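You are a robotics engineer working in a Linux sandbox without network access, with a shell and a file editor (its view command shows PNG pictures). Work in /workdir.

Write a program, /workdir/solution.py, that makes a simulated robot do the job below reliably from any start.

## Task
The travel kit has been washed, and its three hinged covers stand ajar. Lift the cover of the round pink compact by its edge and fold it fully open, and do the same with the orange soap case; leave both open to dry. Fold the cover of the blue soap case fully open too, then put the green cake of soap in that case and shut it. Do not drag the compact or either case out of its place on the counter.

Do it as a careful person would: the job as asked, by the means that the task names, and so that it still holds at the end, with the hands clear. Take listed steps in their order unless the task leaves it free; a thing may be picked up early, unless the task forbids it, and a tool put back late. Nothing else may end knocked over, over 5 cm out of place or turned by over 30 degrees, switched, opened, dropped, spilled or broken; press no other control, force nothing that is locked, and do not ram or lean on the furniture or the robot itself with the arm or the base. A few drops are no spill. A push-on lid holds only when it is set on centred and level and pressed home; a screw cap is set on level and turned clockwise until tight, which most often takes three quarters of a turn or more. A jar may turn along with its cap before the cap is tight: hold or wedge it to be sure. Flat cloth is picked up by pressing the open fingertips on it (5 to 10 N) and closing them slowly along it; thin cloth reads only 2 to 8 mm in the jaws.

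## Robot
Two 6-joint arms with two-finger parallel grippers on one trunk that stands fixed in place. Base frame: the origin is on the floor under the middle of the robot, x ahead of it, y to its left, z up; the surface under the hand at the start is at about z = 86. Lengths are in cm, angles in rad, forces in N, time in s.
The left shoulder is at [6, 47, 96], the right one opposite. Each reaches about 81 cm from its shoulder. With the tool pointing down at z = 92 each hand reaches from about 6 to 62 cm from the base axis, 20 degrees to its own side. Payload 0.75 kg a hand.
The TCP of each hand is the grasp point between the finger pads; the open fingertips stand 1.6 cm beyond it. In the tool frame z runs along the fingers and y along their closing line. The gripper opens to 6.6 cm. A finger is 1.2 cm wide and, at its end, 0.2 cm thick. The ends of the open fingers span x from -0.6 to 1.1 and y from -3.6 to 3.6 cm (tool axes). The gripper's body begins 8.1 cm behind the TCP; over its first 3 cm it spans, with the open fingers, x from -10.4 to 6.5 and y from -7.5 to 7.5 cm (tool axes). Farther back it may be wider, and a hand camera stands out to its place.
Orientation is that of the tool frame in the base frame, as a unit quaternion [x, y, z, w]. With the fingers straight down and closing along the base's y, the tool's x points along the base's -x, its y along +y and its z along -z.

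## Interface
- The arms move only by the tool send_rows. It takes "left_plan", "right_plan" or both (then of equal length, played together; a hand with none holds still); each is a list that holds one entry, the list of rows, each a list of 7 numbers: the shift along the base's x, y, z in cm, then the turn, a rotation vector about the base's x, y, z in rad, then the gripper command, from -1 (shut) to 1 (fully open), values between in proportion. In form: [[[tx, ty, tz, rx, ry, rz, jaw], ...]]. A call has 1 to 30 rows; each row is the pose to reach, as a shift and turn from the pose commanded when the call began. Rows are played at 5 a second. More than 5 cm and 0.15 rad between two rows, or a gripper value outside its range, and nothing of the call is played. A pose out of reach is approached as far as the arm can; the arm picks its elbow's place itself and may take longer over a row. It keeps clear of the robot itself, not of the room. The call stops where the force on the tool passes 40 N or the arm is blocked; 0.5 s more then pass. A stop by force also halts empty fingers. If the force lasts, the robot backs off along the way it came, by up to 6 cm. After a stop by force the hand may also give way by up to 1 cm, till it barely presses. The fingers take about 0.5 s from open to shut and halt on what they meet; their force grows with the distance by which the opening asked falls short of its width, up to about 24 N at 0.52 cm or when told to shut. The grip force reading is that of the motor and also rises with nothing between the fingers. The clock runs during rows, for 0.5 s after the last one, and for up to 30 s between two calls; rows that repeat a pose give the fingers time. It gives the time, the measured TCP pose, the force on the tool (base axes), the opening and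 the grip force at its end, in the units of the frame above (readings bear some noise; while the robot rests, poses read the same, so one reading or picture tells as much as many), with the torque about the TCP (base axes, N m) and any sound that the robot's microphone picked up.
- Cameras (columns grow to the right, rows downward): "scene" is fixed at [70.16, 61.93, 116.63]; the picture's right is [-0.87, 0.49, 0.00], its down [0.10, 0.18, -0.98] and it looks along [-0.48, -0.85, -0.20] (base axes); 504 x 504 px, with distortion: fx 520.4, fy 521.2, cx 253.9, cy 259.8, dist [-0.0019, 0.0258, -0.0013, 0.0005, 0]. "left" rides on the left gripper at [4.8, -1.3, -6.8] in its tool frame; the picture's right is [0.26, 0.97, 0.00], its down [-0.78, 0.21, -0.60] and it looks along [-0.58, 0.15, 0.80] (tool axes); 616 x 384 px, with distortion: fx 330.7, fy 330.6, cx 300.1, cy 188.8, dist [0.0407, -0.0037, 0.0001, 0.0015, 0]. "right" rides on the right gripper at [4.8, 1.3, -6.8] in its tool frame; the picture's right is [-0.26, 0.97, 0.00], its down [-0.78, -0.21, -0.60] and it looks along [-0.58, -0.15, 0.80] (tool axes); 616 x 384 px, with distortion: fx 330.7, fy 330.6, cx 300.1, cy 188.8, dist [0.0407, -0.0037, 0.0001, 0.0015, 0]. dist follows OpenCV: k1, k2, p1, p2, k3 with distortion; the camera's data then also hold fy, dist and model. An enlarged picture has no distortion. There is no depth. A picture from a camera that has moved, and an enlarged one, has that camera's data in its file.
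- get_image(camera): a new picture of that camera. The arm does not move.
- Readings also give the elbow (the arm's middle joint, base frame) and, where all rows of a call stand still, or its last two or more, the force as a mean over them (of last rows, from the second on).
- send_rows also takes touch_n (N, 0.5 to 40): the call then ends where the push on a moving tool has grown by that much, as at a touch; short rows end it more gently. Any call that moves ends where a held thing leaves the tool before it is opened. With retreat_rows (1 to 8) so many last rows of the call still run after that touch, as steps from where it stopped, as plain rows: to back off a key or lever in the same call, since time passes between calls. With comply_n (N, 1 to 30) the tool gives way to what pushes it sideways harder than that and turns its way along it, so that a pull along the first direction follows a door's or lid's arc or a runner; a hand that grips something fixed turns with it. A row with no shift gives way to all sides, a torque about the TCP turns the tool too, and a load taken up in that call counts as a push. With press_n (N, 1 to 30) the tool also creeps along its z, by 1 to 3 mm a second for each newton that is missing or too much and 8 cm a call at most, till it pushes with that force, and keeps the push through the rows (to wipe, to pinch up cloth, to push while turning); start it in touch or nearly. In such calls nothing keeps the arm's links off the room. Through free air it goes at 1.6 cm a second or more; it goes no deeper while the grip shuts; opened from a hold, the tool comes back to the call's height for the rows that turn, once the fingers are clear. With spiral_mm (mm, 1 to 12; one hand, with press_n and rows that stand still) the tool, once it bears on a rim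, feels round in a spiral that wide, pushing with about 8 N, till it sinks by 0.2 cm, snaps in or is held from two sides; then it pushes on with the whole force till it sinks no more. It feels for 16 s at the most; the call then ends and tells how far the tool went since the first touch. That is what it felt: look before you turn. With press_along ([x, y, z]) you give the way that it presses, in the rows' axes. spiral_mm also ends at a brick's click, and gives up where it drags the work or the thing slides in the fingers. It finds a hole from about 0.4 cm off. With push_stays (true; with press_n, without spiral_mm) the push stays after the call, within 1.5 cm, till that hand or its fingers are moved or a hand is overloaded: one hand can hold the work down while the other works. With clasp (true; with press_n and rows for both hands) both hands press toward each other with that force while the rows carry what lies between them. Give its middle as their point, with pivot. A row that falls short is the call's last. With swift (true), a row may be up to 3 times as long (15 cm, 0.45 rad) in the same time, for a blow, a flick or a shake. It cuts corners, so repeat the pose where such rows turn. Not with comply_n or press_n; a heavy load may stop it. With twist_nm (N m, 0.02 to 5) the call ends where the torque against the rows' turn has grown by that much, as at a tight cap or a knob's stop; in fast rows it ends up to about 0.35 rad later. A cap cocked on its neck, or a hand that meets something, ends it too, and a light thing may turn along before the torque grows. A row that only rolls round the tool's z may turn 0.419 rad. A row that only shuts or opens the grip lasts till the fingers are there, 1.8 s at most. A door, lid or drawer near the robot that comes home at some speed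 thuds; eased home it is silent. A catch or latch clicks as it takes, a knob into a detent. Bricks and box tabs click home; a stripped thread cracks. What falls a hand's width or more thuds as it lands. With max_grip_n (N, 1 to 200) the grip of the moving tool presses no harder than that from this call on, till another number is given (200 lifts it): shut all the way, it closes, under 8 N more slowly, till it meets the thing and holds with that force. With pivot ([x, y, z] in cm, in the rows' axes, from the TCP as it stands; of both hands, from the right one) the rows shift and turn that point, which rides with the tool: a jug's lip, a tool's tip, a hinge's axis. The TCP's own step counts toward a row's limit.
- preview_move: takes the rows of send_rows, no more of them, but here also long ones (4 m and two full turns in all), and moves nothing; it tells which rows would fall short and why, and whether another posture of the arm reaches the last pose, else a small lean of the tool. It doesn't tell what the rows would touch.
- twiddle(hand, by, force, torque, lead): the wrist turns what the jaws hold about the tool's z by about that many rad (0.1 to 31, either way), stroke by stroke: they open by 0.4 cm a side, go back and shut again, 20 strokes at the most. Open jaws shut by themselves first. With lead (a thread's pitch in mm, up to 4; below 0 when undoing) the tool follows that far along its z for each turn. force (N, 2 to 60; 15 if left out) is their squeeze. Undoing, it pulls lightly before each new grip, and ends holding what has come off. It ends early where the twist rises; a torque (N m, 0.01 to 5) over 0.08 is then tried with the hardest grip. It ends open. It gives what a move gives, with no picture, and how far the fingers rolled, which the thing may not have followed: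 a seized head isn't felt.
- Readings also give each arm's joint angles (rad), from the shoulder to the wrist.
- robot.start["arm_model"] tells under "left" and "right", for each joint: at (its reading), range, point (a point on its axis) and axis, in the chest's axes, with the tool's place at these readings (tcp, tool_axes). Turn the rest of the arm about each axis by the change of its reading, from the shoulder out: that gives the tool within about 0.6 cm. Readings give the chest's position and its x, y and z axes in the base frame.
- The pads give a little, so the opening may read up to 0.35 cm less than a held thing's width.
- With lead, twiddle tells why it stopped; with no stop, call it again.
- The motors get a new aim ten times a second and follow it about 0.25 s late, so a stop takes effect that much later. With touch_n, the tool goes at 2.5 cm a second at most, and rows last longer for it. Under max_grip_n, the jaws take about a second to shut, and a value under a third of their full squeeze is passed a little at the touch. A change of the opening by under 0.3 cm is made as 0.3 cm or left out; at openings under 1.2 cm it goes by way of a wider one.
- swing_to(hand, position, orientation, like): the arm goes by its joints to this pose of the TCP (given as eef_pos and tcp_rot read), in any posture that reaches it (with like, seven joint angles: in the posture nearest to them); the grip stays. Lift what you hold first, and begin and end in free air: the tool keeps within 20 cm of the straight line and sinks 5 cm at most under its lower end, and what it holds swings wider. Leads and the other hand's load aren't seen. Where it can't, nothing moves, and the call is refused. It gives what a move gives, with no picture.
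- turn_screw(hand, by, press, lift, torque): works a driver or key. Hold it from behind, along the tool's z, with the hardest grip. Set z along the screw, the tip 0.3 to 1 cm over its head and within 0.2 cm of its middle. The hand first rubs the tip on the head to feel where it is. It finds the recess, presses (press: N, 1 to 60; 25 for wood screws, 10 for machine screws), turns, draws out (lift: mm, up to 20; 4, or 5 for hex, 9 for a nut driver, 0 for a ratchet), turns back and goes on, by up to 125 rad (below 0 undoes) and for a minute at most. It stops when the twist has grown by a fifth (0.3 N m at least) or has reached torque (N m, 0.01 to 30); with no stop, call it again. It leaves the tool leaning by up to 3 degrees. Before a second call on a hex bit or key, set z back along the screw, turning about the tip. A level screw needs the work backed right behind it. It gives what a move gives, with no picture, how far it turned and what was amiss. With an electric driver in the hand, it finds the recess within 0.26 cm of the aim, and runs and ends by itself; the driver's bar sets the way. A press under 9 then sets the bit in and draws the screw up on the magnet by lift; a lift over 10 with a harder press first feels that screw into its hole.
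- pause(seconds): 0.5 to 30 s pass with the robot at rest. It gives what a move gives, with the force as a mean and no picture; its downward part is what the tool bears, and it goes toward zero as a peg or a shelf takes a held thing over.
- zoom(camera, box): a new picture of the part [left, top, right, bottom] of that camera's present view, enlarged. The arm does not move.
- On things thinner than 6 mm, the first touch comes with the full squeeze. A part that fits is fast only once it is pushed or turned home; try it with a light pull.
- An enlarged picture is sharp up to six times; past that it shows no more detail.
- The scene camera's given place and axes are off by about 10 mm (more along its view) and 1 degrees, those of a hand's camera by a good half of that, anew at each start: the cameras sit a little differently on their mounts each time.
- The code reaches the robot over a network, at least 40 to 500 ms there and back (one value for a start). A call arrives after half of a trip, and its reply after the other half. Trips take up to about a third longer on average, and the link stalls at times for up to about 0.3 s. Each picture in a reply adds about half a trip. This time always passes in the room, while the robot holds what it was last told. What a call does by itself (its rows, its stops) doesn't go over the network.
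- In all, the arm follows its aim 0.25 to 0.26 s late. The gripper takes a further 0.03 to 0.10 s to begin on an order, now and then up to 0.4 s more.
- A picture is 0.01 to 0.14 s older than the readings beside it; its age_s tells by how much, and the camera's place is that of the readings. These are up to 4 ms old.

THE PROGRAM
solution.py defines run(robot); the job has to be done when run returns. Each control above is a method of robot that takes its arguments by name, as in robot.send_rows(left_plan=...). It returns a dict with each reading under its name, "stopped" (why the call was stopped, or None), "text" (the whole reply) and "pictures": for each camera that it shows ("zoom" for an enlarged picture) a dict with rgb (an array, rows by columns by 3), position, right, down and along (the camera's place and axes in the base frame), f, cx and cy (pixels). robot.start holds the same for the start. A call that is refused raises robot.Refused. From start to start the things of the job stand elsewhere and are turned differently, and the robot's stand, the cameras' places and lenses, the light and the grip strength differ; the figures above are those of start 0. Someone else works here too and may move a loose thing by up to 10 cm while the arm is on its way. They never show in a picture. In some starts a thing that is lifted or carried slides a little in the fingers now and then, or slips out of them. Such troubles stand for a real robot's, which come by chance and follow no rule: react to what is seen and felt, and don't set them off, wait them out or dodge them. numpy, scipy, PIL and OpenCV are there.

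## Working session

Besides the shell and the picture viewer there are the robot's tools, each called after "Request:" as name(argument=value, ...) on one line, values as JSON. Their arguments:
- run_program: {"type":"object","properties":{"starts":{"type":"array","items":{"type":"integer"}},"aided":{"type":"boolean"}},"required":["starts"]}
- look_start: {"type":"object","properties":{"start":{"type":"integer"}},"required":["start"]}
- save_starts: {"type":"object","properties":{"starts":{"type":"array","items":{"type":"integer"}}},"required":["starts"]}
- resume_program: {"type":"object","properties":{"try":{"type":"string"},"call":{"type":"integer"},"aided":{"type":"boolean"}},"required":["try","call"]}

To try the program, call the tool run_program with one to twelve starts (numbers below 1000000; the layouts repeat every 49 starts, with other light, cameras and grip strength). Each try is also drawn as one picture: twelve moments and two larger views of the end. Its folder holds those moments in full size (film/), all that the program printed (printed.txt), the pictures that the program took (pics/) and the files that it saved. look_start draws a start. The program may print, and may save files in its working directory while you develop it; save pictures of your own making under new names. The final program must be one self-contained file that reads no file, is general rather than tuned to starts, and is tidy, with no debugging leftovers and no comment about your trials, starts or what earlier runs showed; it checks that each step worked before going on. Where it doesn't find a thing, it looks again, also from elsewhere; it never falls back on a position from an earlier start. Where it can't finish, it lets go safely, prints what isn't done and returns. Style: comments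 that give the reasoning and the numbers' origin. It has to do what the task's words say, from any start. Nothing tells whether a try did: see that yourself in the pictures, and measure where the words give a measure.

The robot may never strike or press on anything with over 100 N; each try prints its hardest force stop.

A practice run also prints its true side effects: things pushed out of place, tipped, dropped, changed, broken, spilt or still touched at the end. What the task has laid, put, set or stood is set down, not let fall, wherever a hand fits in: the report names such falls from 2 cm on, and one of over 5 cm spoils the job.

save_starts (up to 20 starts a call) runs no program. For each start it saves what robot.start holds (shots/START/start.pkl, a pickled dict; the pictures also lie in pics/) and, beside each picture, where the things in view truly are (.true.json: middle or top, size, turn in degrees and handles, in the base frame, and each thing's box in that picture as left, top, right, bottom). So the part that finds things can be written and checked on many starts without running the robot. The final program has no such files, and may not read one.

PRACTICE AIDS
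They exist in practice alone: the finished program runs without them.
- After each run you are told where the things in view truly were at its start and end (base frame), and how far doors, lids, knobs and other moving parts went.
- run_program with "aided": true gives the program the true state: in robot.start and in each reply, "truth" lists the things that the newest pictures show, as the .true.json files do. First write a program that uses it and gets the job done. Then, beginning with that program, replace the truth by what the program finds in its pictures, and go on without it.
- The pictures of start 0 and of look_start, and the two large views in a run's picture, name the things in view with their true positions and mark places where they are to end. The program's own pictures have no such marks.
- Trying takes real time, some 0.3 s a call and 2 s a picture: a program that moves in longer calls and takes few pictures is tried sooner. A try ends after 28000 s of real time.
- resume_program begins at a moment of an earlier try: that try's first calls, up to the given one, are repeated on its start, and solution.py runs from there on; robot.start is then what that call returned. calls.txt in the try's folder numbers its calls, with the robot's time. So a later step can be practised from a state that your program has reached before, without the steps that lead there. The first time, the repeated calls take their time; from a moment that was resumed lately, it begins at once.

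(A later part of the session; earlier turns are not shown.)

View /workdir/v/m.png

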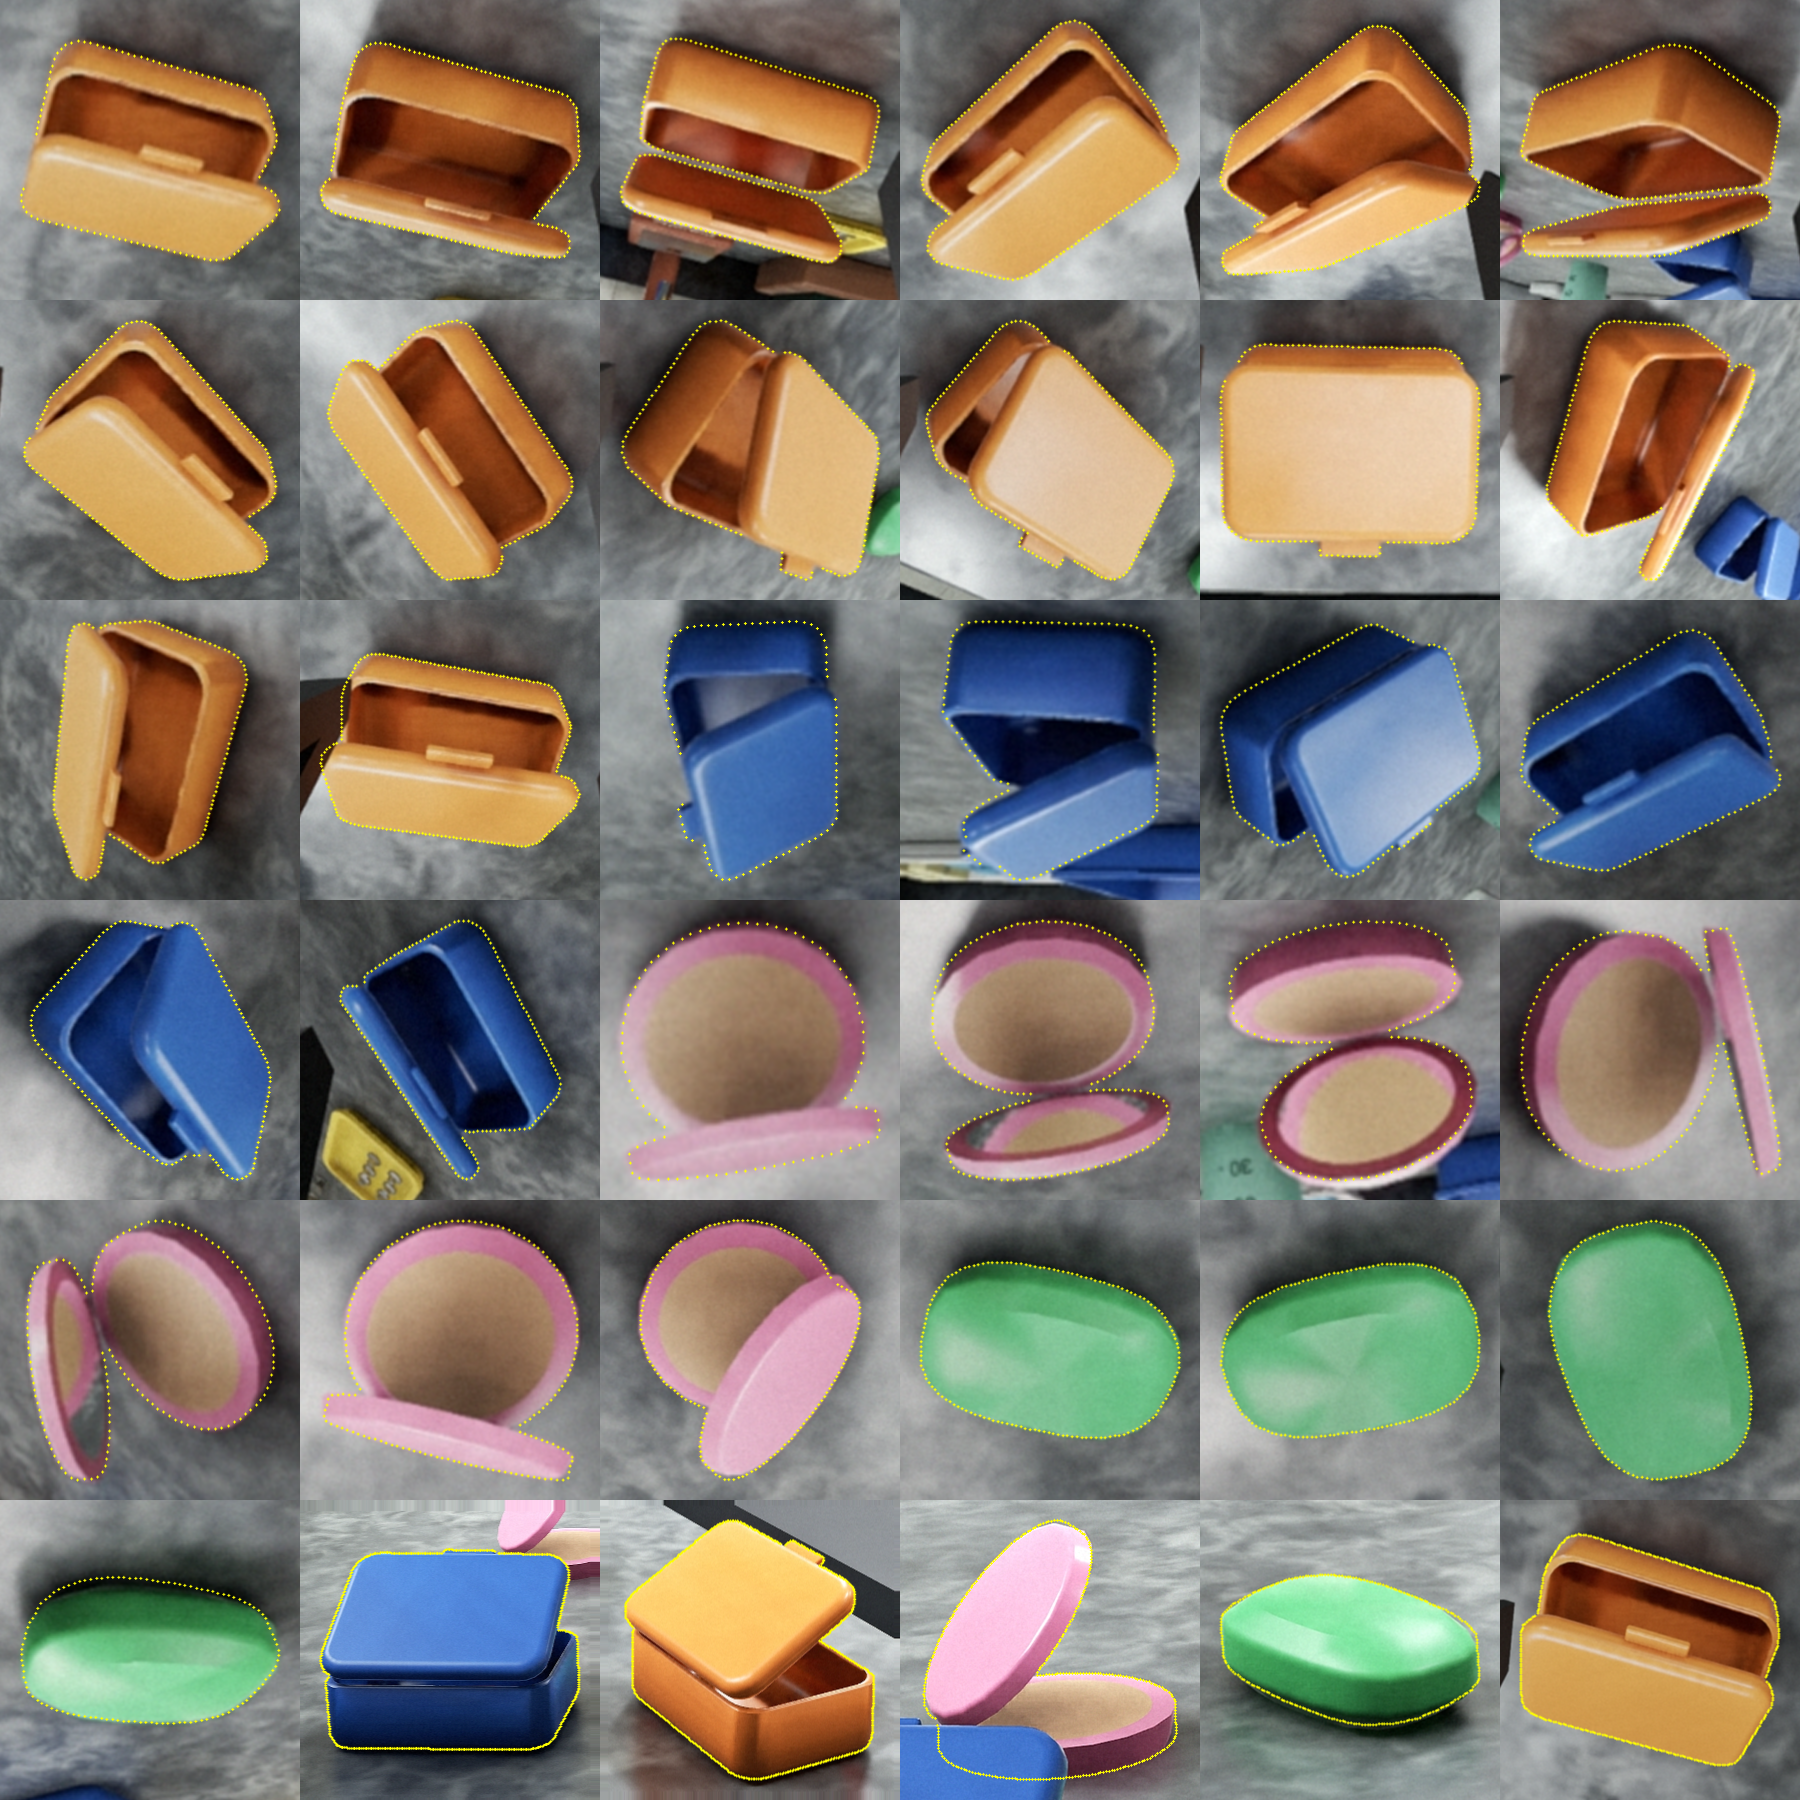

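```bash
cd /workdir && ls -la && cat kin.py && cat lib0.py
```

```text
total 92
drwxr-xr-x  7 agent agent 4096 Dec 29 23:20 .
drwxr-xr-x 22 root  root  4096 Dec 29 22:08 ..
-rw-r--r--  1 agent agent 4262 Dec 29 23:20 calib_shape.py
-rw-r--r--  1 agent agent  423 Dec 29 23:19 col.py
-rw-r--r--  1 agent agent 2583 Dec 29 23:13 exp.py
-rw-r--r--  1 agent agent 1116 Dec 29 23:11 kin.py
-rw-r--r--  1 agent agent 1688 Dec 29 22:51 lay.py
-rw-r--r--  1 agent agent 1967 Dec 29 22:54 lib0.py
-rw-r--r--  1 agent agent  717 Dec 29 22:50 mont.py
drwxr-xr-x  2 agent agent 4096 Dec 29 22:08 pics
-rw-r--r--  1 agent agent 1021 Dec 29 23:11 plot.py
drwxr-xr-x  9 agent agent 4096 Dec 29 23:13 runs
-rw-r--r--  1 agent agent 3677 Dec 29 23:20 shape.pkl
drwxr-xr-x 62 agent agent 4096 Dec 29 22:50 shots
-rw-r--r--  1 agent agent 4550 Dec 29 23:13 solution.py
drwxr-xr-x  3 agent agent 4096 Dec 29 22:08 start0
-rw-r--r--  1 agent agent  830 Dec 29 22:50 summ.py
drwxr-xr-x  2 agent agent 4096 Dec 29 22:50 v
-rw-r--r--  1 agent agent 5531 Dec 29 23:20 vis0.py
import numpy as np
from scipy.spatial.transform import Rotation as Rot
L1,L2,L3,OFF=30.594,30.0,19.97,np.arctan2(6,30)
def _rz(a):
    c,s=np.cos(a),np.sin(a);return np.array([[c,-s,0],[s,c,0],[0,0,1]])
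def _ry(a):
    c,s=np.cos(a),np.sin(a);return np.array([[c,0,s],[0,1,0],[-s,0,c]])
def fk(side,q):
    s=1 if side=='right' else -1
    if len(q)==7: q=np.delete(q,2)
    sh=np.array([6,-47*s,96.]);A=_rz(s*q[0])
    e=sh+A@_ry(q[1]+OFF)[:,2]*L1
    B=A@_ry(q[1]+q[2]);w=e+B[:,2]*L2
    R=B@_rz(s*q[3])@_ry(q[4])@_rz(s*q[5])
    return w+L3*R[:,2],R
def ik(side,p,R,flip=False):
    s=1 if side=='right' else -1
    w=p-L3*R[:,2]-np.array([6,-47*s,96.])
    az=np.arctan2(w[1],w[0]);h=np.hypot(w[0],w[1]);d=np.linalg.norm(w)
    c=np.clip((d*d-L1*L1-L2*L2)/(2*L1*L2),-1,1);b=np.arccos(c)
    up=np.arctan2(h,w[2])-np.arctan2(L2*np.sin(b),L1+L2*c)
    M=(_rz(az)@_ry(up+b)).T@R
    q5=np.arccos(np.clip(M[2,2],-1,1));q4=np.arctan2(M[1,2],M[0,2]);q6=np.arctan2(M[2,1],-M[2,0])
    if flip: q5=-q5;q4=(q4+2*np.pi)%(2*np.pi)-np.pi;q6=(q6+2*np.pi)%(2*np.pi)-np.pi
    return np.array([s*az,up-OFF,b+OFF,s*q4,q5,s*q6])
import numpy as np, pickle, time, json
from scipy.spatial.transform import Rotation as Rot
DOWN=np.diag([-1.,1,-1])
def rv(v): return Rot.from_rotvec(v).as_matrix()
def logm(R): return Rot.from_matrix(R).as_rotvec()
def Rz(a): return rv([0,0,a])
def Ry(a): return rv([0,a,0])
def Rx(a): return rv([a,0,0])
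D=np.pi/180
class Arm:
    def __init__(s,robot,side):
        s.robot=robot;s.side=side;s.jaw=1.0;s.read(robot.start)
        s.cp=s.p.copy();s.cR=s.R.copy()
    def read(s,r):
        s.r=r
        s.p=np.array(r[s.side+'_eef_pos']);s.R=Rot.from_quat(r[s.side+'_tcp_rot']).as_matrix()
        s.q=np.array(r[s.side+'_joint angles']);s.gap=r[s.side+'_finger_gap'];s.F=np.array(r[s.side+'_wrist_force'])
    def path(s,poses,step=3.,astep=0.12,jaw=None,hold=0,**kw):
        if jaw is not None: s.jaw=jaw
        P=[];p0,R0=s.cp,s.cR
        for p,R in poses:
            p=np.array(p,float);w=logm(R@R0.T)
            n=int(max(1,np.ceil(np.linalg.norm(p-p0)/step),np.ceil(np.linalg.norm(w)/astep)))
            for i in range(1,n+1): P.append((p0+(p-p0)*i/n,rv(w*i/n)@R0))
            p0,R0=p,R
        P+=[P[-1]]*hold
        for i in range(0,len(P),20):
            ch=P[i:i+20]
            rows=[[*map(float,p-s.cp),*map(float,logm(R@s.cR.T)),float(s.jaw)] for p,R in ch]
            r=s.robot.send_rows(**{s.side+'_plan':[rows]},**kw)
            s.read(r); s.cp,s.cR=ch[-1]
            if r['stopped']:
                print('STOP',r['stopped']); s.cp,s.cR=s.p.copy(),s.R.copy();break
        return r
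    def go(s,p,R=None,**kw): return s.path([(p,s.cR if R is None else R)],**kw)
    def swing(s,p,R):
        r=s.robot.swing_to(hand=s.side,position=list(map(float,p)),orientation=list(map(float,Rot.from_matrix(R).as_quat())))
        s.read(r);s.cp,s.cR=np.array(p,float),R;return r
def near(truth,name,xy):
    c=[t for t in truth if t['name']==name]
    return min(c,key=lambda t:np.hypot(t['centre'][0]-xy[0],t['centre'][1]-xy[1])) if c else None
```

```bash
cd /workdir && cat vis0.py && cat calib_shape.py && cat lay.py && cat mont.py
```

```text
import cv2,numpy as np
from scipy.spatial.transform import Rotation as Rot
from scipy.ndimage import map_coordinates
D=np.pi/180
def rv(v): return Rot.from_rotvec(v).as_matrix()
HUE={'compact':(338,22,0.10),'orange':(27,20,0.2),'blue':(221,16,0.2),'soap':(135,16,0.12)}
class View:
    def __init__(s,pic):
        s.rgb=pic['rgb'];s.c=np.array(pic['position'],float)
        M=np.array([pic['right'],pic['down'],pic['along']],float).T;u,_,vt=np.linalg.svd(M);s.R=u@vt
        s.f=np.array([pic['f'],pic.get('fy',pic['f'])]);s.pp=np.array([pic['cx'],pic['cy']]);s.k=pic.get('dist',np.zeros(5))
        f=cv2.GaussianBlur(s.rgb.astype(np.float32),(0,0),0.7)
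        t=f[::4,::4].reshape(-1,3);m=t.max(1);g=t[(m>50)&(m<235)&(m-t.min(1)<0.22*m)]
        w=np.median(g/g.mean(1,keepdims=True),axis=0) if len(g)>100 else np.ones(3)
        s.im=f=f/w.astype(np.float32)
        a=f[...,0]-0.5*(f[...,1]+f[...,2]);b=0.866*(f[...,1]-f[...,2])
        s.V=f.max(2);s.H=np.degrees(np.arctan2(b,a));s.S=np.hypot(a,b)/(s.V+12);s.sc={}
    def score(s,k):
        if k not in s.sc:
            h,w,_=HUE[k];dh=np.abs((s.H-h+180)%360-180)
            s.sc[k]=(s.S*np.clip((w+12-dh)/12,0,1)).astype(np.float32)
        return s.sc[k]
    def px(s,P):
        q=(P-s.c)@s.R;z=np.maximum(q[:,2:],0.3);x=q[:,:2]/z;r=np.minimum((x*x).sum(1,keepdims=True),2.5)
        k1,k2,p1,p2,_=s.k
        xy=x[:,:1]*x[:,1:]
        x=x*(1+k1*r+k2*r*r)+np.hstack([2*p1*xy+p2*(r+2*x[:,:1]**2),p1*(r+2*x[:,1:]**2)+2*p2*xy])
        return x*s.f+s.pp
def rrect(hx,hy,r,z,n=5):
    a=np.linspace(0,np.pi/2,n);o=[]
    for k,(sx,sy) in enumerate(((1,1),(-1,1),(-1,-1),(1,-1))):
        b=a+k*np.pi/2;o.append(np.c_[sx*(hx-r)+r*np.cos(b),sy*(hy-r)+r*np.sin(b),np.full(n,z)])
    return np.vstack(o)
def slab(hx,hy,r,z0,z1,f0,f1,n=5):
    o=[]
    for a in (0,45*D,90*D):
        i=f0*(1-np.sin(a));o.append(rrect(hx-i,hy-i,max(r-i,0.01),z0+f0*(1-np.cos(a)),n))
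        i=f1*(1-np.sin(a));o.append(rrect(hx-i,hy-i,max(r-i,0.01),z1-f1*(1-np.cos(a)),n))
    return np.vstack(o)
def disc(r,z0,z1,n=32):
    a=np.arange(n)*2*np.pi/n;return np.vstack([np.c_[r*np.cos(a),r*np.sin(a),np.full(n,z)] for z in(z0,z1)])
SH=dict(rc=1.0,fb=0.2,ft=0.05,hb=3.2,lx=3.4,ly=5.0,lr=1.0,t0=0.1,t1=1.05,lf=0.35,lo=3.4,tw=1.3,tr=7.5,u0=0.1,u1=0.4,
        cr=3.5,ch=1.0,cl=3.5,c0=0.0,c1=0.65,co=3.5, sn=2.8,sb0=0.7,sb1=1.9,sk0=0.7,sk1=0.7,sx=4.0,sy=2.6,sh=2.6,sz0=0.1,sz1=2.4)
def parts(kind,al,S=SH):
    if kind=='soap':
        a=np.arange(24)*2*np.pi/24;c,s=np.cos(a),np.sin(a);e=2/S['sn']
        ring=np.c_[S['sx']*np.sign(c)*abs(c)**e,S['sy']*np.sign(s)*abs(s)**e]
        return [np.vstack([np.c_[ring*k,np.full(24,z)] for k,z in((0.3,0),(S['sk0'],S['sz0']),(1,S['sb0']),(1,S['sb1']),(S['sk1'],S['sz1']),(0.2,S['sh']))])]
    R=rv([0,al,0])
    if kind=='compact':
        return [disc(S['cr'],0,S['ch']),(disc(S['cl'],S['c0'],S['c1'])-[S['co'],0,0])@R.T+[3.5,0,1.1]]
    h=np.array([3.4,0,3.3])
    return [slab(3.4,5,S['rc'],0,S['hb'],S['fb'],S['ft']),(slab(S['lx'],S['ly'],S['lr'],S['t0'],S['t1'],S['lf'],S['lf'])-[S['lo'],0,0])@R.T+h,
            (slab(0.5,S['tw'],0.1,S['u0'],S['u1'],0.08,0.08,2)-[S['tr']-0.5,0,0])@R.T+h]
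def inside(poly,pts,margin):
    e=np.roll(poly,-1,0)-poly;L=np.linalg.norm(e,axis=1);ok=L>1e-6;n=np.c_[e[:,1],-e[:,0]][ok]/L[ok,None];p=poly[ok]
    if ((poly.mean(0)-p)*n).sum(1).mean()>0:n=-n
    return (pts@n.T-(p*n).sum(1)).max(1)<margin
def outline(v,P,step=4):
    """samples on the outline: part index, vertex a, vertex b, t, normal"""
    U=[v.px(p) for p in P];H=[cv2.convexHull(u.astype(np.float32),returnPoints=False)[:,0] for u in U];out=[];off=np.cumsum([0]+[len(p) for p in P])
    for k,(u,h) in enumerate(zip(U,H)):
        a,b=h,np.roll(h,-1);e=u[b]-u[a];L=np.linalg.norm(e,axis=1)+1e-9;c=np.r_[0,np.cumsum(L)]
        s=np.arange(step/2,c[-1],step);i=np.searchsorted(c,s)-1;t=(s-c[i])/L[i]
        n=np.c_[e[i,1],-e[i,0]]/L[i,None];x=u[a[i]]+t[:,None]*e[i]
        if ((x-u[h].mean(0))*n).sum(1).mean()<0:n=-n
        keep=np.ones(len(x),bool)
        for j in range(len(P)):
            if j!=k: keep&=~inside(U[j][H[j]],x,2.5)
        out.append(np.c_[a[i]+off[k],b[i]+off[k],t,n][keep])
    o=np.vstack(out);return o[:,0].astype(int),o[:,1].astype(int),o[:,2:3],o[:,3:]
def edges(v,kind,x,n,reach):
    s=np.arange(-reach-3,reach+3.01,0.5);X=x[:,None]+s[None,:,None]*n[:,None]
    h,w=v.V.shape;ok=((x>3)&(x<[w-4,h-4])).all(1)
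    get=lambda im:map_coordinates(im,[X[...,1],X[...,0]],order=1,mode='nearest')
    sc=get(v.score(kind));lo=HUE[kind][2]
    cs=np.cumsum(sc,1);m=5
    ins=(cs[:,m:-m]-cs[:,:-2*m])/m;outs=(cs[:,2*m:]-cs[:,m:-m])/m
    g=(ins-outs)/(ins+0.15)*(ins>lo)*(outs<0.7*ins)
    g=g*(1-0.3*(s[m:-m]/(reach+1))**2)
    i=g.argmax(1);r=np.arange(len(x));ok&=g[r,i]>0.2;i=i+m
    C=np.stack([get(v.im[...,c]) for c in range(3)],-1)
    G=np.zeros_like(sc);G[:,1:-1]=np.linalg.norm(C[:,2:]-C[:,:-2],axis=2)
    W=G*(np.abs(np.arange(len(s))[None]-i[:,None]-0.5)<=3);j=np.clip(W.argmax(1),1,len(s)-2)
    a,b,c=G[r,j-1],G[r,j],G[r,j+1];d=np.clip(0.5*(a-c)/np.minimum(a-2*b+c,-1e-6),-1,1)
    outV=C[r,np.minimum(j+6,len(s)-1)].max(1)
    return s[j]+0.5*d,ok,outV
def draw(v,P,im=None,col=(0,255,255),sc=1):
    if im is None: im=cv2.resize(v.rgb[...,::-1],None,fx=sc,fy=sc,interpolation=cv2.INTER_CUBIC)
    a,b,t,n=outline(v,P,3);A=np.vstack(P);x=v.px(A[a]*(1-t)+A[b]*t)
    for p in x:
        if abs(p).max()<3000: cv2.circle(im,tuple(np.round((p+0.5)*sc-0.5).astype(int)),0 if sc==1 else 1,col,-1)
    return im
from vis0 import *
import pickle,json,sys
from mont import mont
from scipy.optimize import least_squares
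OBJ={'compact':(46.3,-25,0,50),'orange':(36.3,8,0,29.8),'blue':(56.8,-6.1,60,29.8),'soap':(37.7,-12.3,107,0)}
def world(kind,x,S=SH,piv=None):
    o=OBJ[kind];R=rv([0,0,o[2]*D]);c=np.array([o[0],o[1],86.]);pv=c if piv is None else piv
    return [((p@R.T+c)-pv)@rv(x[3:6]).T+pv+x[:3] for p in parts(kind,o[3]*D,S)]
def blobshift(v,kind):
    m=(v.score(kind)>HUE[kind][2]*1.3).astype(np.uint8);P=world(kind,np.zeros(6));t=np.zeros_like(m)
    for p in P: cv2.fillConvexPoly(t,cv2.convexHull(v.px(p).astype(np.float32)).astype(np.int32),1)
    if t.sum()<300:return None
    ys,xs=np.nonzero(t);r=45 if v.f[0]<400 else 90
    T=cv2.dilate(t,np.ones((13,13)))*-1.0+2*t;M=np.pad(m*1.0,r).astype(np.float32)
    c=cv2.matchTemplate(M,T.astype(np.float32),cv2.TM_CCORR);j,i=np.unravel_index(c.argmax(),c.shape)
    z=(P[0].mean(0)-v.c)@v.R[:,2];return v.R@np.array([(i-r)/v.f[0]*z,(j-r)/v.f[1]*z,0])
def match(v,kind,x,S,reach):
    P=world(kind,x,S);a,b,t,n=outline(v,P);A=np.vstack(P);u=v.px(A[a]*(1-t)+A[b]*t)
    d,ok,oV=edges(v,kind,u,n,reach);ok&=oV>35
    return a[ok],b[ok],t[ok],n[ok],(u+d[:,None]*n)[ok]
def res(v,kind,x,S,m):
    a,b,t,n,y=m;A=np.vstack(world(kind,x,S));return ((v.px(A[a]*(1-t)+A[b]*t)-y)*n).sum(1)
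def fit(v,kind,S,x=None):
    rs=(14,10,6,4,3,3) if x is None else (4,3)
    if x is None: x=np.r_[blobshift(v,kind),0,0,0]
    for reach in rs:
        m=match(v,kind,x,S,reach)
        x=least_squares(lambda x:np.r_[res(v,kind,x,S,m),x[:3]/3,x[3:]/0.1],x,loss='cauchy',f_scale=reach/5,max_nfev=8).x
    return x,m
if __name__=='__main__':
    V=pickle.load(open('runs/009_start0/views.pkl','rb'));items=[]
    for i,k in [(i,'orange') for i in range(14)]+[(i,'blue') for i in(14,15,16,29,31,32)]+[(i,'compact') for i in range(18,25)]+[(i,'soap') for i in range(25,29)]:
        items.append([View(V[i][5]),k,i])
    for n,k in(('003','blue'),('004','orange'),('005','compact'),('006','soap'),('007','orange')):
        p=json.load(open(f'runs/004_start0/pics/{n}_zoom.json'));p['rgb']=cv2.imread(f'runs/004_start0/pics/{n}_zoom.png')[...,::-1];items.append([View(p),k,-1])
    S=dict(SH);X=[fit(v,k,S)[0] for v,k,_ in items]
    groups={'case':'rc fb ft hb lx ly lr t0 t1 lf lo tw tr u0 u1'.split(),'compact':'ch cl c0 c1 co'.split(),'soap':'sn sb0 sb1 sk0 sk1 sy sz0 sz1 sh'.split()}
    for it in range(3):
      for g,names in groups.items():
        idx=[i for i,t in enumerate(items) if (t[1] if t[1] in('compact','soap') else 'case')==g]
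        ms={i:match(items[i][0],items[i][1],X[i],S,3 if items[i][2]>=0 else 6) for i in idx}
        for gn in range(3):
            rows=[];rr=[];N=len(names)+6*len(idx)
            for c,i in enumerate(idx):
                v,k,_=items[i];r0=res(v,k,X[i],S,ms[i]);J=np.zeros((len(r0),N))
                for j,nm in enumerate(names): J[:,j]=(res(v,k,X[i],{**S,nm:S[nm]+1e-3},ms[i])-r0)/1e-3
                for j in range(6): J[:,len(names)+6*c+j]=(res(v,k,X[i]+1e-4*np.eye(6)[j],S,ms[i])-r0)/1e-4
                w=1/np.sqrt(1+(r0/0.7)**2);rows.append(J*w[:,None]);rr.append(r0*w)
            pw=np.r_[np.full(len(names),3.),np.tile([.3,.3,.3,10,10,10],len(idx))];cur=np.r_[[S[n]-SH[n] for n in names],np.concatenate([X[i] for i in idx])]
            d=np.linalg.lstsq(np.vstack(rows+[np.diag(pw)]),-np.r_[np.concatenate(rr),pw*cur],rcond=None)[0]
            for j,nm in enumerate(names):S[nm]+=d[j]
            for c,i in enumerate(idx):X[i]=X[i]+d[len(names)+6*c:][:6]
        print(g,{n:round(float(S[n]),2) for n in names},np.concatenate(rr).std().round(2)) if it==2 else 0
    ims=[];np.set_printoptions(precision=2,suppress=True)
    for (v,k,i),x in zip(items,X):
        P=world(k,x,S);u=v.px(np.vstack(P));c=(u.min(0)+u.max(0))/2;h=(u.max(0)-u.min(0)).max()*0.58;sc=300/(2*h)
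        im=draw(v,P,sc=sc);ims.append(cv2.getRectSubPix(im,(300,300),tuple(map(float,c*sc))))
        if i>=0:
            side,p,R,q=V[i][:4];o=np.array([*OBJ[k][:2],86.]);Re=rv(x[3:]).T
            pt=Re@(p-o-x[:3])+o
            print(i,side[0],k[0],'true-read tcp',pt-p,'rot',-x[3:]/D,'tool',-R.T@x[3:]/D,'q',np.delete(q,2))
    mont(ims,6,1,'v/m.png');pickle.dump((S,X),open('shape.pkl','wb'))
import json,pickle,os
import numpy as np
def things(s):
    th={}
    for c in ['scene','left','right']:
        for t in json.load(open(f'/workdir/shots/{s}/pics/000_{c}.true.json'))['things']:
            th[(t['name'],tuple(t['centre']))]=t
    return list(th.values())
def layout(s):
    T=things(s); o={}
    cl=[t for t in T if t['name']=='compact lid'][0]
    o['compact']=(cl['pivot'][0]-3.5,cl['pivot'][1],-90)
    for t in T:
        if t['name']=='soap case':
            k='orange' if abs(t['centre'][1]-o['compact'][1]-33)<0.2 and t['yaw']==-90 else 'blue'
            o[k]=(*t['centre'][:2],t['yaw'])
        if t['name']=='cake of soap': o['soap']=(*t['centre'][:2],t['yaw'])
    o['other']=[(t['name'],t['centre'],t.get('size'),t.get('yaw')) for t in T if t['name'] not in('soap case','cake of soap','compact lid','soap case lid','powder compact','press stud')]
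    return o
if __name__=='__main__':
    for s in range(49):
        o=layout(s); line=f'{s:2d}'
        for k in('compact','orange','blue','soap'):
            p=np.array(o[k][:2])
            dl=p-[6,47];dr=p-[6,-47]
            line+=f' | {k[0]} {np.hypot(*dl):.0f} {np.hypot(*dr):.0f}'
            if k=='blue':
                f=lambda d:(o[k][2]+90-np.degrees(np.arctan2(d[1],d[0]))+180)%360-180
                line+=f' hingedir rel L {f(dl):5.0f} R {f(dr):5.0f}'
        b=np.array(o['blue'][:2])
        line+=f" | b-o {np.linalg.norm(b-o['orange'][:2]):.1f} b-s {np.linalg.norm(b-o['soap'][:2]):.1f} b-c {np.linalg.norm(b-o['compact'][:2]):.1f} s-c {np.linalg.norm(np.array(o['soap'][:2])-o['compact'][:2]):.1f} s-o {np.linalg.norm(np.array(o['soap'][:2])-o['orange'][:2]):.1f}"
        print(line)
import sys,cv2,numpy as np
def mont(files,cols,scale=1.0,out='v/m.png',labels=None):
    ims=[cv2.imread(f) if isinstance(f,str) else f for f in files]
    ims=[cv2.resize(i,None,fx=scale,fy=scale,interpolation=cv2.INTER_AREA if scale<1 else cv2.INTER_CUBIC) for i in ims]
    h=max(i.shape[0] for i in ims);w=max(i.shape[1] for i in ims)
    rows=(len(ims)+cols-1)//cols
    M=np.zeros((rows*h,cols*w,3),np.uint8)
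    for k,i in enumerate(ims):
        r,c=divmod(k,cols);M[r*h:r*h+i.shape[0],c*w:c*w+i.shape[1]]=i
        if labels: cv2.putText(M,str(labels[k]),(c*w+3,r*h+14),0,0.5,(0,0,255),2)
    cv2.imwrite(out,M)
if __name__=='__main__':
    mont(sys.argv[4:],int(sys.argv[2]),float(sys.argv[3]),sys.argv[1])
```

```bash
cd /workdir && ls runs/* | head -80 && cat exp.py && python3 -c "
import json
for t in json.load(open('shots/0/pics/000_scene.true.json'))['things']: print(t)
" | head -40
```

```text
runs/004_start0:
calls.txt
film
film.png
pics
printed.txt
solution.py

runs/005_start0:
calls.txt
film
film.png
pics
printed.txt
solution.py

runs/006_start0:
calls.txt
film
film.png
pics
printed.txt
solution.py

runs/007_start0:
calls.txt
film
film.png
log.pkl
pics
printed.txt
solution.py

runs/007_start3:
calls.txt
film
film.png
log.pkl
pics
printed.txt
solution.py

runs/008_start0:
calls.txt
film
film.png
pics
printed.txt
solution.py

runs/009_start0:
calls.txt
film
film.png
hand.pkl
pics
printed.txt
solution.py
views.pkl
def run(robot):
    log=[]
    cam=robot.start['pictures']['scene']
    A=Arm(robot,'left');B=Arm(robot,'right')
    def proj(p):
        d=np.array(p)-cam['position'];z=d@cam['along']
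        return np.array([cam['cx']+cam['f']*(d@cam['right'])/z,cam['cy']+cam['f']*(d@cam['down'])/z]),cam['f']/z
    def zoom(p,half,tag):
        c,s=proj(p);h=half*s
        r=robot.zoom(camera='scene',box=[int(np.clip(x,0,504)) for x in (c[0]-h,c[1]-h,c[0]+h,c[1]+h)])
        log.append((tag,A.p,A.R,A.q,A.gap,r['pictures']['zoom']))
    P=np.array([44,16,108.]);d=P-cam['position'];az=np.arctan2(d[1],d[0])
    for tag,yaw in(('front',az+np.pi),('side',az+np.pi/2)):
        R=Rz(yaw)@DOWN
        A.go(P,R,jaw=1,hold=3)
        zoom(A.p+[0,0,4],7.5,tag+' open')
        zoom(A.p+[0,0,10],15,tag+' open wide')
        A.go(P,R,jaw=-1,hold=3)
        zoom(A.p+[0,0,3],6,tag+' shut')
    pickle.dump(log,open('hand.pkl','wb'))
    # hand camera views
    log=[]
    rng=np.random.default_rng(0)
    T=robot.start['truth']
    def view(A,target,dist,azim,tilt,roll,jaw=1):
        R=Rz(azim*D)@Ry(-tilt*D)@DOWN@Rz(roll*D)
        s=1 if A.side=='right' else -1
        look=R@np.array([-0.5,-0.13*s,0.86]);c=np.array(target)-dist*look
        p=c-R@np.array([4.8,1.3*s,-6.8])
        A.go(p,R,jaw=jaw,hold=1)
        r=robot.get_image(camera=A.side)
        log.append((A.side,A.p,A.R,A.q,A.gap,r['pictures'][A.side],r['truth']))
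    A.go([35,10,108],DOWN,jaw=1)
    B.go([25,-35,115],DOWN)
    for az,tilt,roll,dist in((0,0,0,30),(0,20,0,22),(0,45,0,24),(-60,0,0,22),(-60,20,0,20),(-60,45,0,24),(-60,0,-90,22),(-60,30,-90,22),(-60,45,90,24),(-60,20,90,22),(-60,0,140,24),(0,45,90,24),(0,45,-90,24),(0,0,0,18)):
        view(A,[36.3,8,90],dist,az,tilt,roll)
    for az,tilt,roll,dist in((-45,20,0,34),(-45,45,0,26),(-45,45,90,26),(-45,45,-90,26)):
        view(A,[56.8,-6.1,90],dist,az,tilt,roll)
    A.go(A.cp+[0,0,5]);A.go([25,30,115],DOWN)
    for tg,lst in(([46.3,-25,88.5],((0,0,0,30),(0,20,0,22),(0,45,0,26),(0,45,90,24),(0,45,-90,24),(30,0,0,18),(30,0,90,18))),([37.7,-12.3,87.3],((45,0,0,18),(17,0,0,16),(45,0,-62,16),(45,30,0,20))),([56.8,-6.1,90],((40,10,0,30),(40,35,0,26),(40,40,90,26),(40,40,-90,26)))):
        for az,tilt,roll,dist in lst: view(B,tg,dist,az,tilt,roll)
    B.go(B.cp+[0,0,5]);B.go([30,-25,108],DOWN)
    for jaw in(1,0.5,0,-0.5,-1):
        for A_ in(A,B):
            A_.go(A_.cp,jaw=jaw,hold=2);r=robot.get_image(camera=A_.side)
            log.append((A_.side,A_.p,A_.R,A_.q,A_.gap,r['pictures'][A_.side],r['truth']))
    pickle.dump(log,open('views.pkl','wb'))
{'name': 'compact lid', 'centre': [47.8, -25.0, 90.0], 'handles': [[45.4, -25.0, 92.6]], 'moves': 'turns', 'axis': [0.0, 1.0, 0.0], 'pivot': [49.8, -25.0, 87.1], 'now': 50.0, 'shut_open': [0.0, 125.0], 'box': [108, 300, 136, 336]}
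{'name': 'soap case lid', 'centre': [57.1, -5.5, 91.5], 'handles': [[55.5, -8.4, 93.1]], 'moves': 'turns', 'axis': [-0.87, 0.5, 0.0], 'pivot': [58.5, -3.1, 89.3], 'now': 29.8, 'shut_open': [0.0, 130.0], 'box': [46, 334, 132, 379]}
{'name': 'soap case lid', 'centre': [37.0, 8.0, 91.5], 'handles': [[33.6, 8.0, 93.1]], 'moves': 'turns', 'axis': [0.0, 1.0, 0.0], 'pivot': [39.7, 8.0, 89.3], 'now': 29.8, 'shut_open': [0.0, 130.0], 'box': [241, 336, 316, 395]}
{'name': 'cake of soap', 'centre': [37.7, -12.3, 87.3], 'size': [8.0, 5.2, 2.6], 'yaw': 107.0, 'tilt': 0, 'foot_top_z': [86.0, 88.6], 'box': [184, 331, 229, 359]}
{'name': 'soap case', 'centre': [56.8, -6.1, 87.6], 'size': [10.0, 6.8, 3.2], 'yaw': -30.0, 'tilt': 0, 'foot_top_z': [86.0, 89.2], 'box': [48, 361, 136, 403]}
{'name': 'soap case', 'centre': [36.3, 8.0, 87.6], 'size': [10.0, 6.8, 3.2], 'yaw': -90.0, 'tilt': 0, 'foot_top_z': [86.0, 89.2], 'box': [243, 371, 323, 421]}
{'name': 'powder compact', 'centre': [46.3, -25.0, 86.5], 'size': [7.0, 7.0, 1.0], 'yaw': -90.0, 'tilt': 0, 'foot_top_z': [86.0, 87.0], 'box': [117, 326, 151, 345]}
{'name': 'press stud', 'centre': [56.6, 16.5, 86.7], 'size': [1.6, 1.6, 0.7], 'yaw': -96.0, 'tilt': 0, 'foot_top_z': [86.4, 87.1], 'box': [142, 471, 159, 485]}
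{'name': 'press stud', 'centre': [56.5, 19.2, 86.7], 'size': [1.6, 1.6, 0.7], 'yaw': -100.0, 'tilt': 0, 'foot_top_z': [86.4, 87.1], 'box': [152, 486, 169, 502]}
{'name': 'press stud', 'centre': [56.8, 21.8, 86.7], 'size': [1.6, 1.6, 0.7], 'yaw': -88.0, 'tilt': 0, 'foot_top_z': [86.4, 87.1], 'box': [159, 504, 177, 520]}
{'name': 'press stud', 'centre': [59.1, 16.6, 86.7], 'size': [1.6, 1.6, 0.7], 'yaw': -91.0, 'tilt': 0, 'foot_top_z': [86.4, 87.1], 'box': [117, 480, 134, 494]}
{'name': 'stud tray', 'centre': [58.9, 18.0, 86.7], 'size': [12.0, 9.0, 1.4], 'yaw': -90.0, 'tilt': 0, 'foot_top_z': [86.0, 87.4], 'box': [65, 443, 203, 520]}
{'name': 'press stud', 'centre': [59.1, 19.4, 86.7], 'size': [1.6, 1.6, 0.7], 'yaw': -100.0, 'tilt': 0, 'foot_top_z': [86.4, 87.1], 'box': [125, 496, 144, 512]}
{'name': 'press stud', 'centre': [59.2, 21.9, 86.7], 'size': [1.6, 1.6, 0.7], 'yaw': -99.0, 'tilt': 0, 'foot_top_z': [86.4, 87.1], 'box': [134, 513, 152, 520]}
{'name': 'tailor chalk', 'centre': [54.9, 30.9, 86.3], 'size': [3.7, 3.5, 0.7], 'yaw': 20.0, 'tilt': 0, 'foot_top_z': [86.0, 86.7]}
{'name': 'measuring jug', 'centre': [56.2, -50.0, 93.2], 'size': [17.3, 12.0, 14.5], 'yaw': -60.0, 'tilt': 0, 'foot_top_z': [86.0, 100.5], 'handles': [[60.3, -56.9, 94.0]], 'box': [13, 236, 80, 317]}
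```

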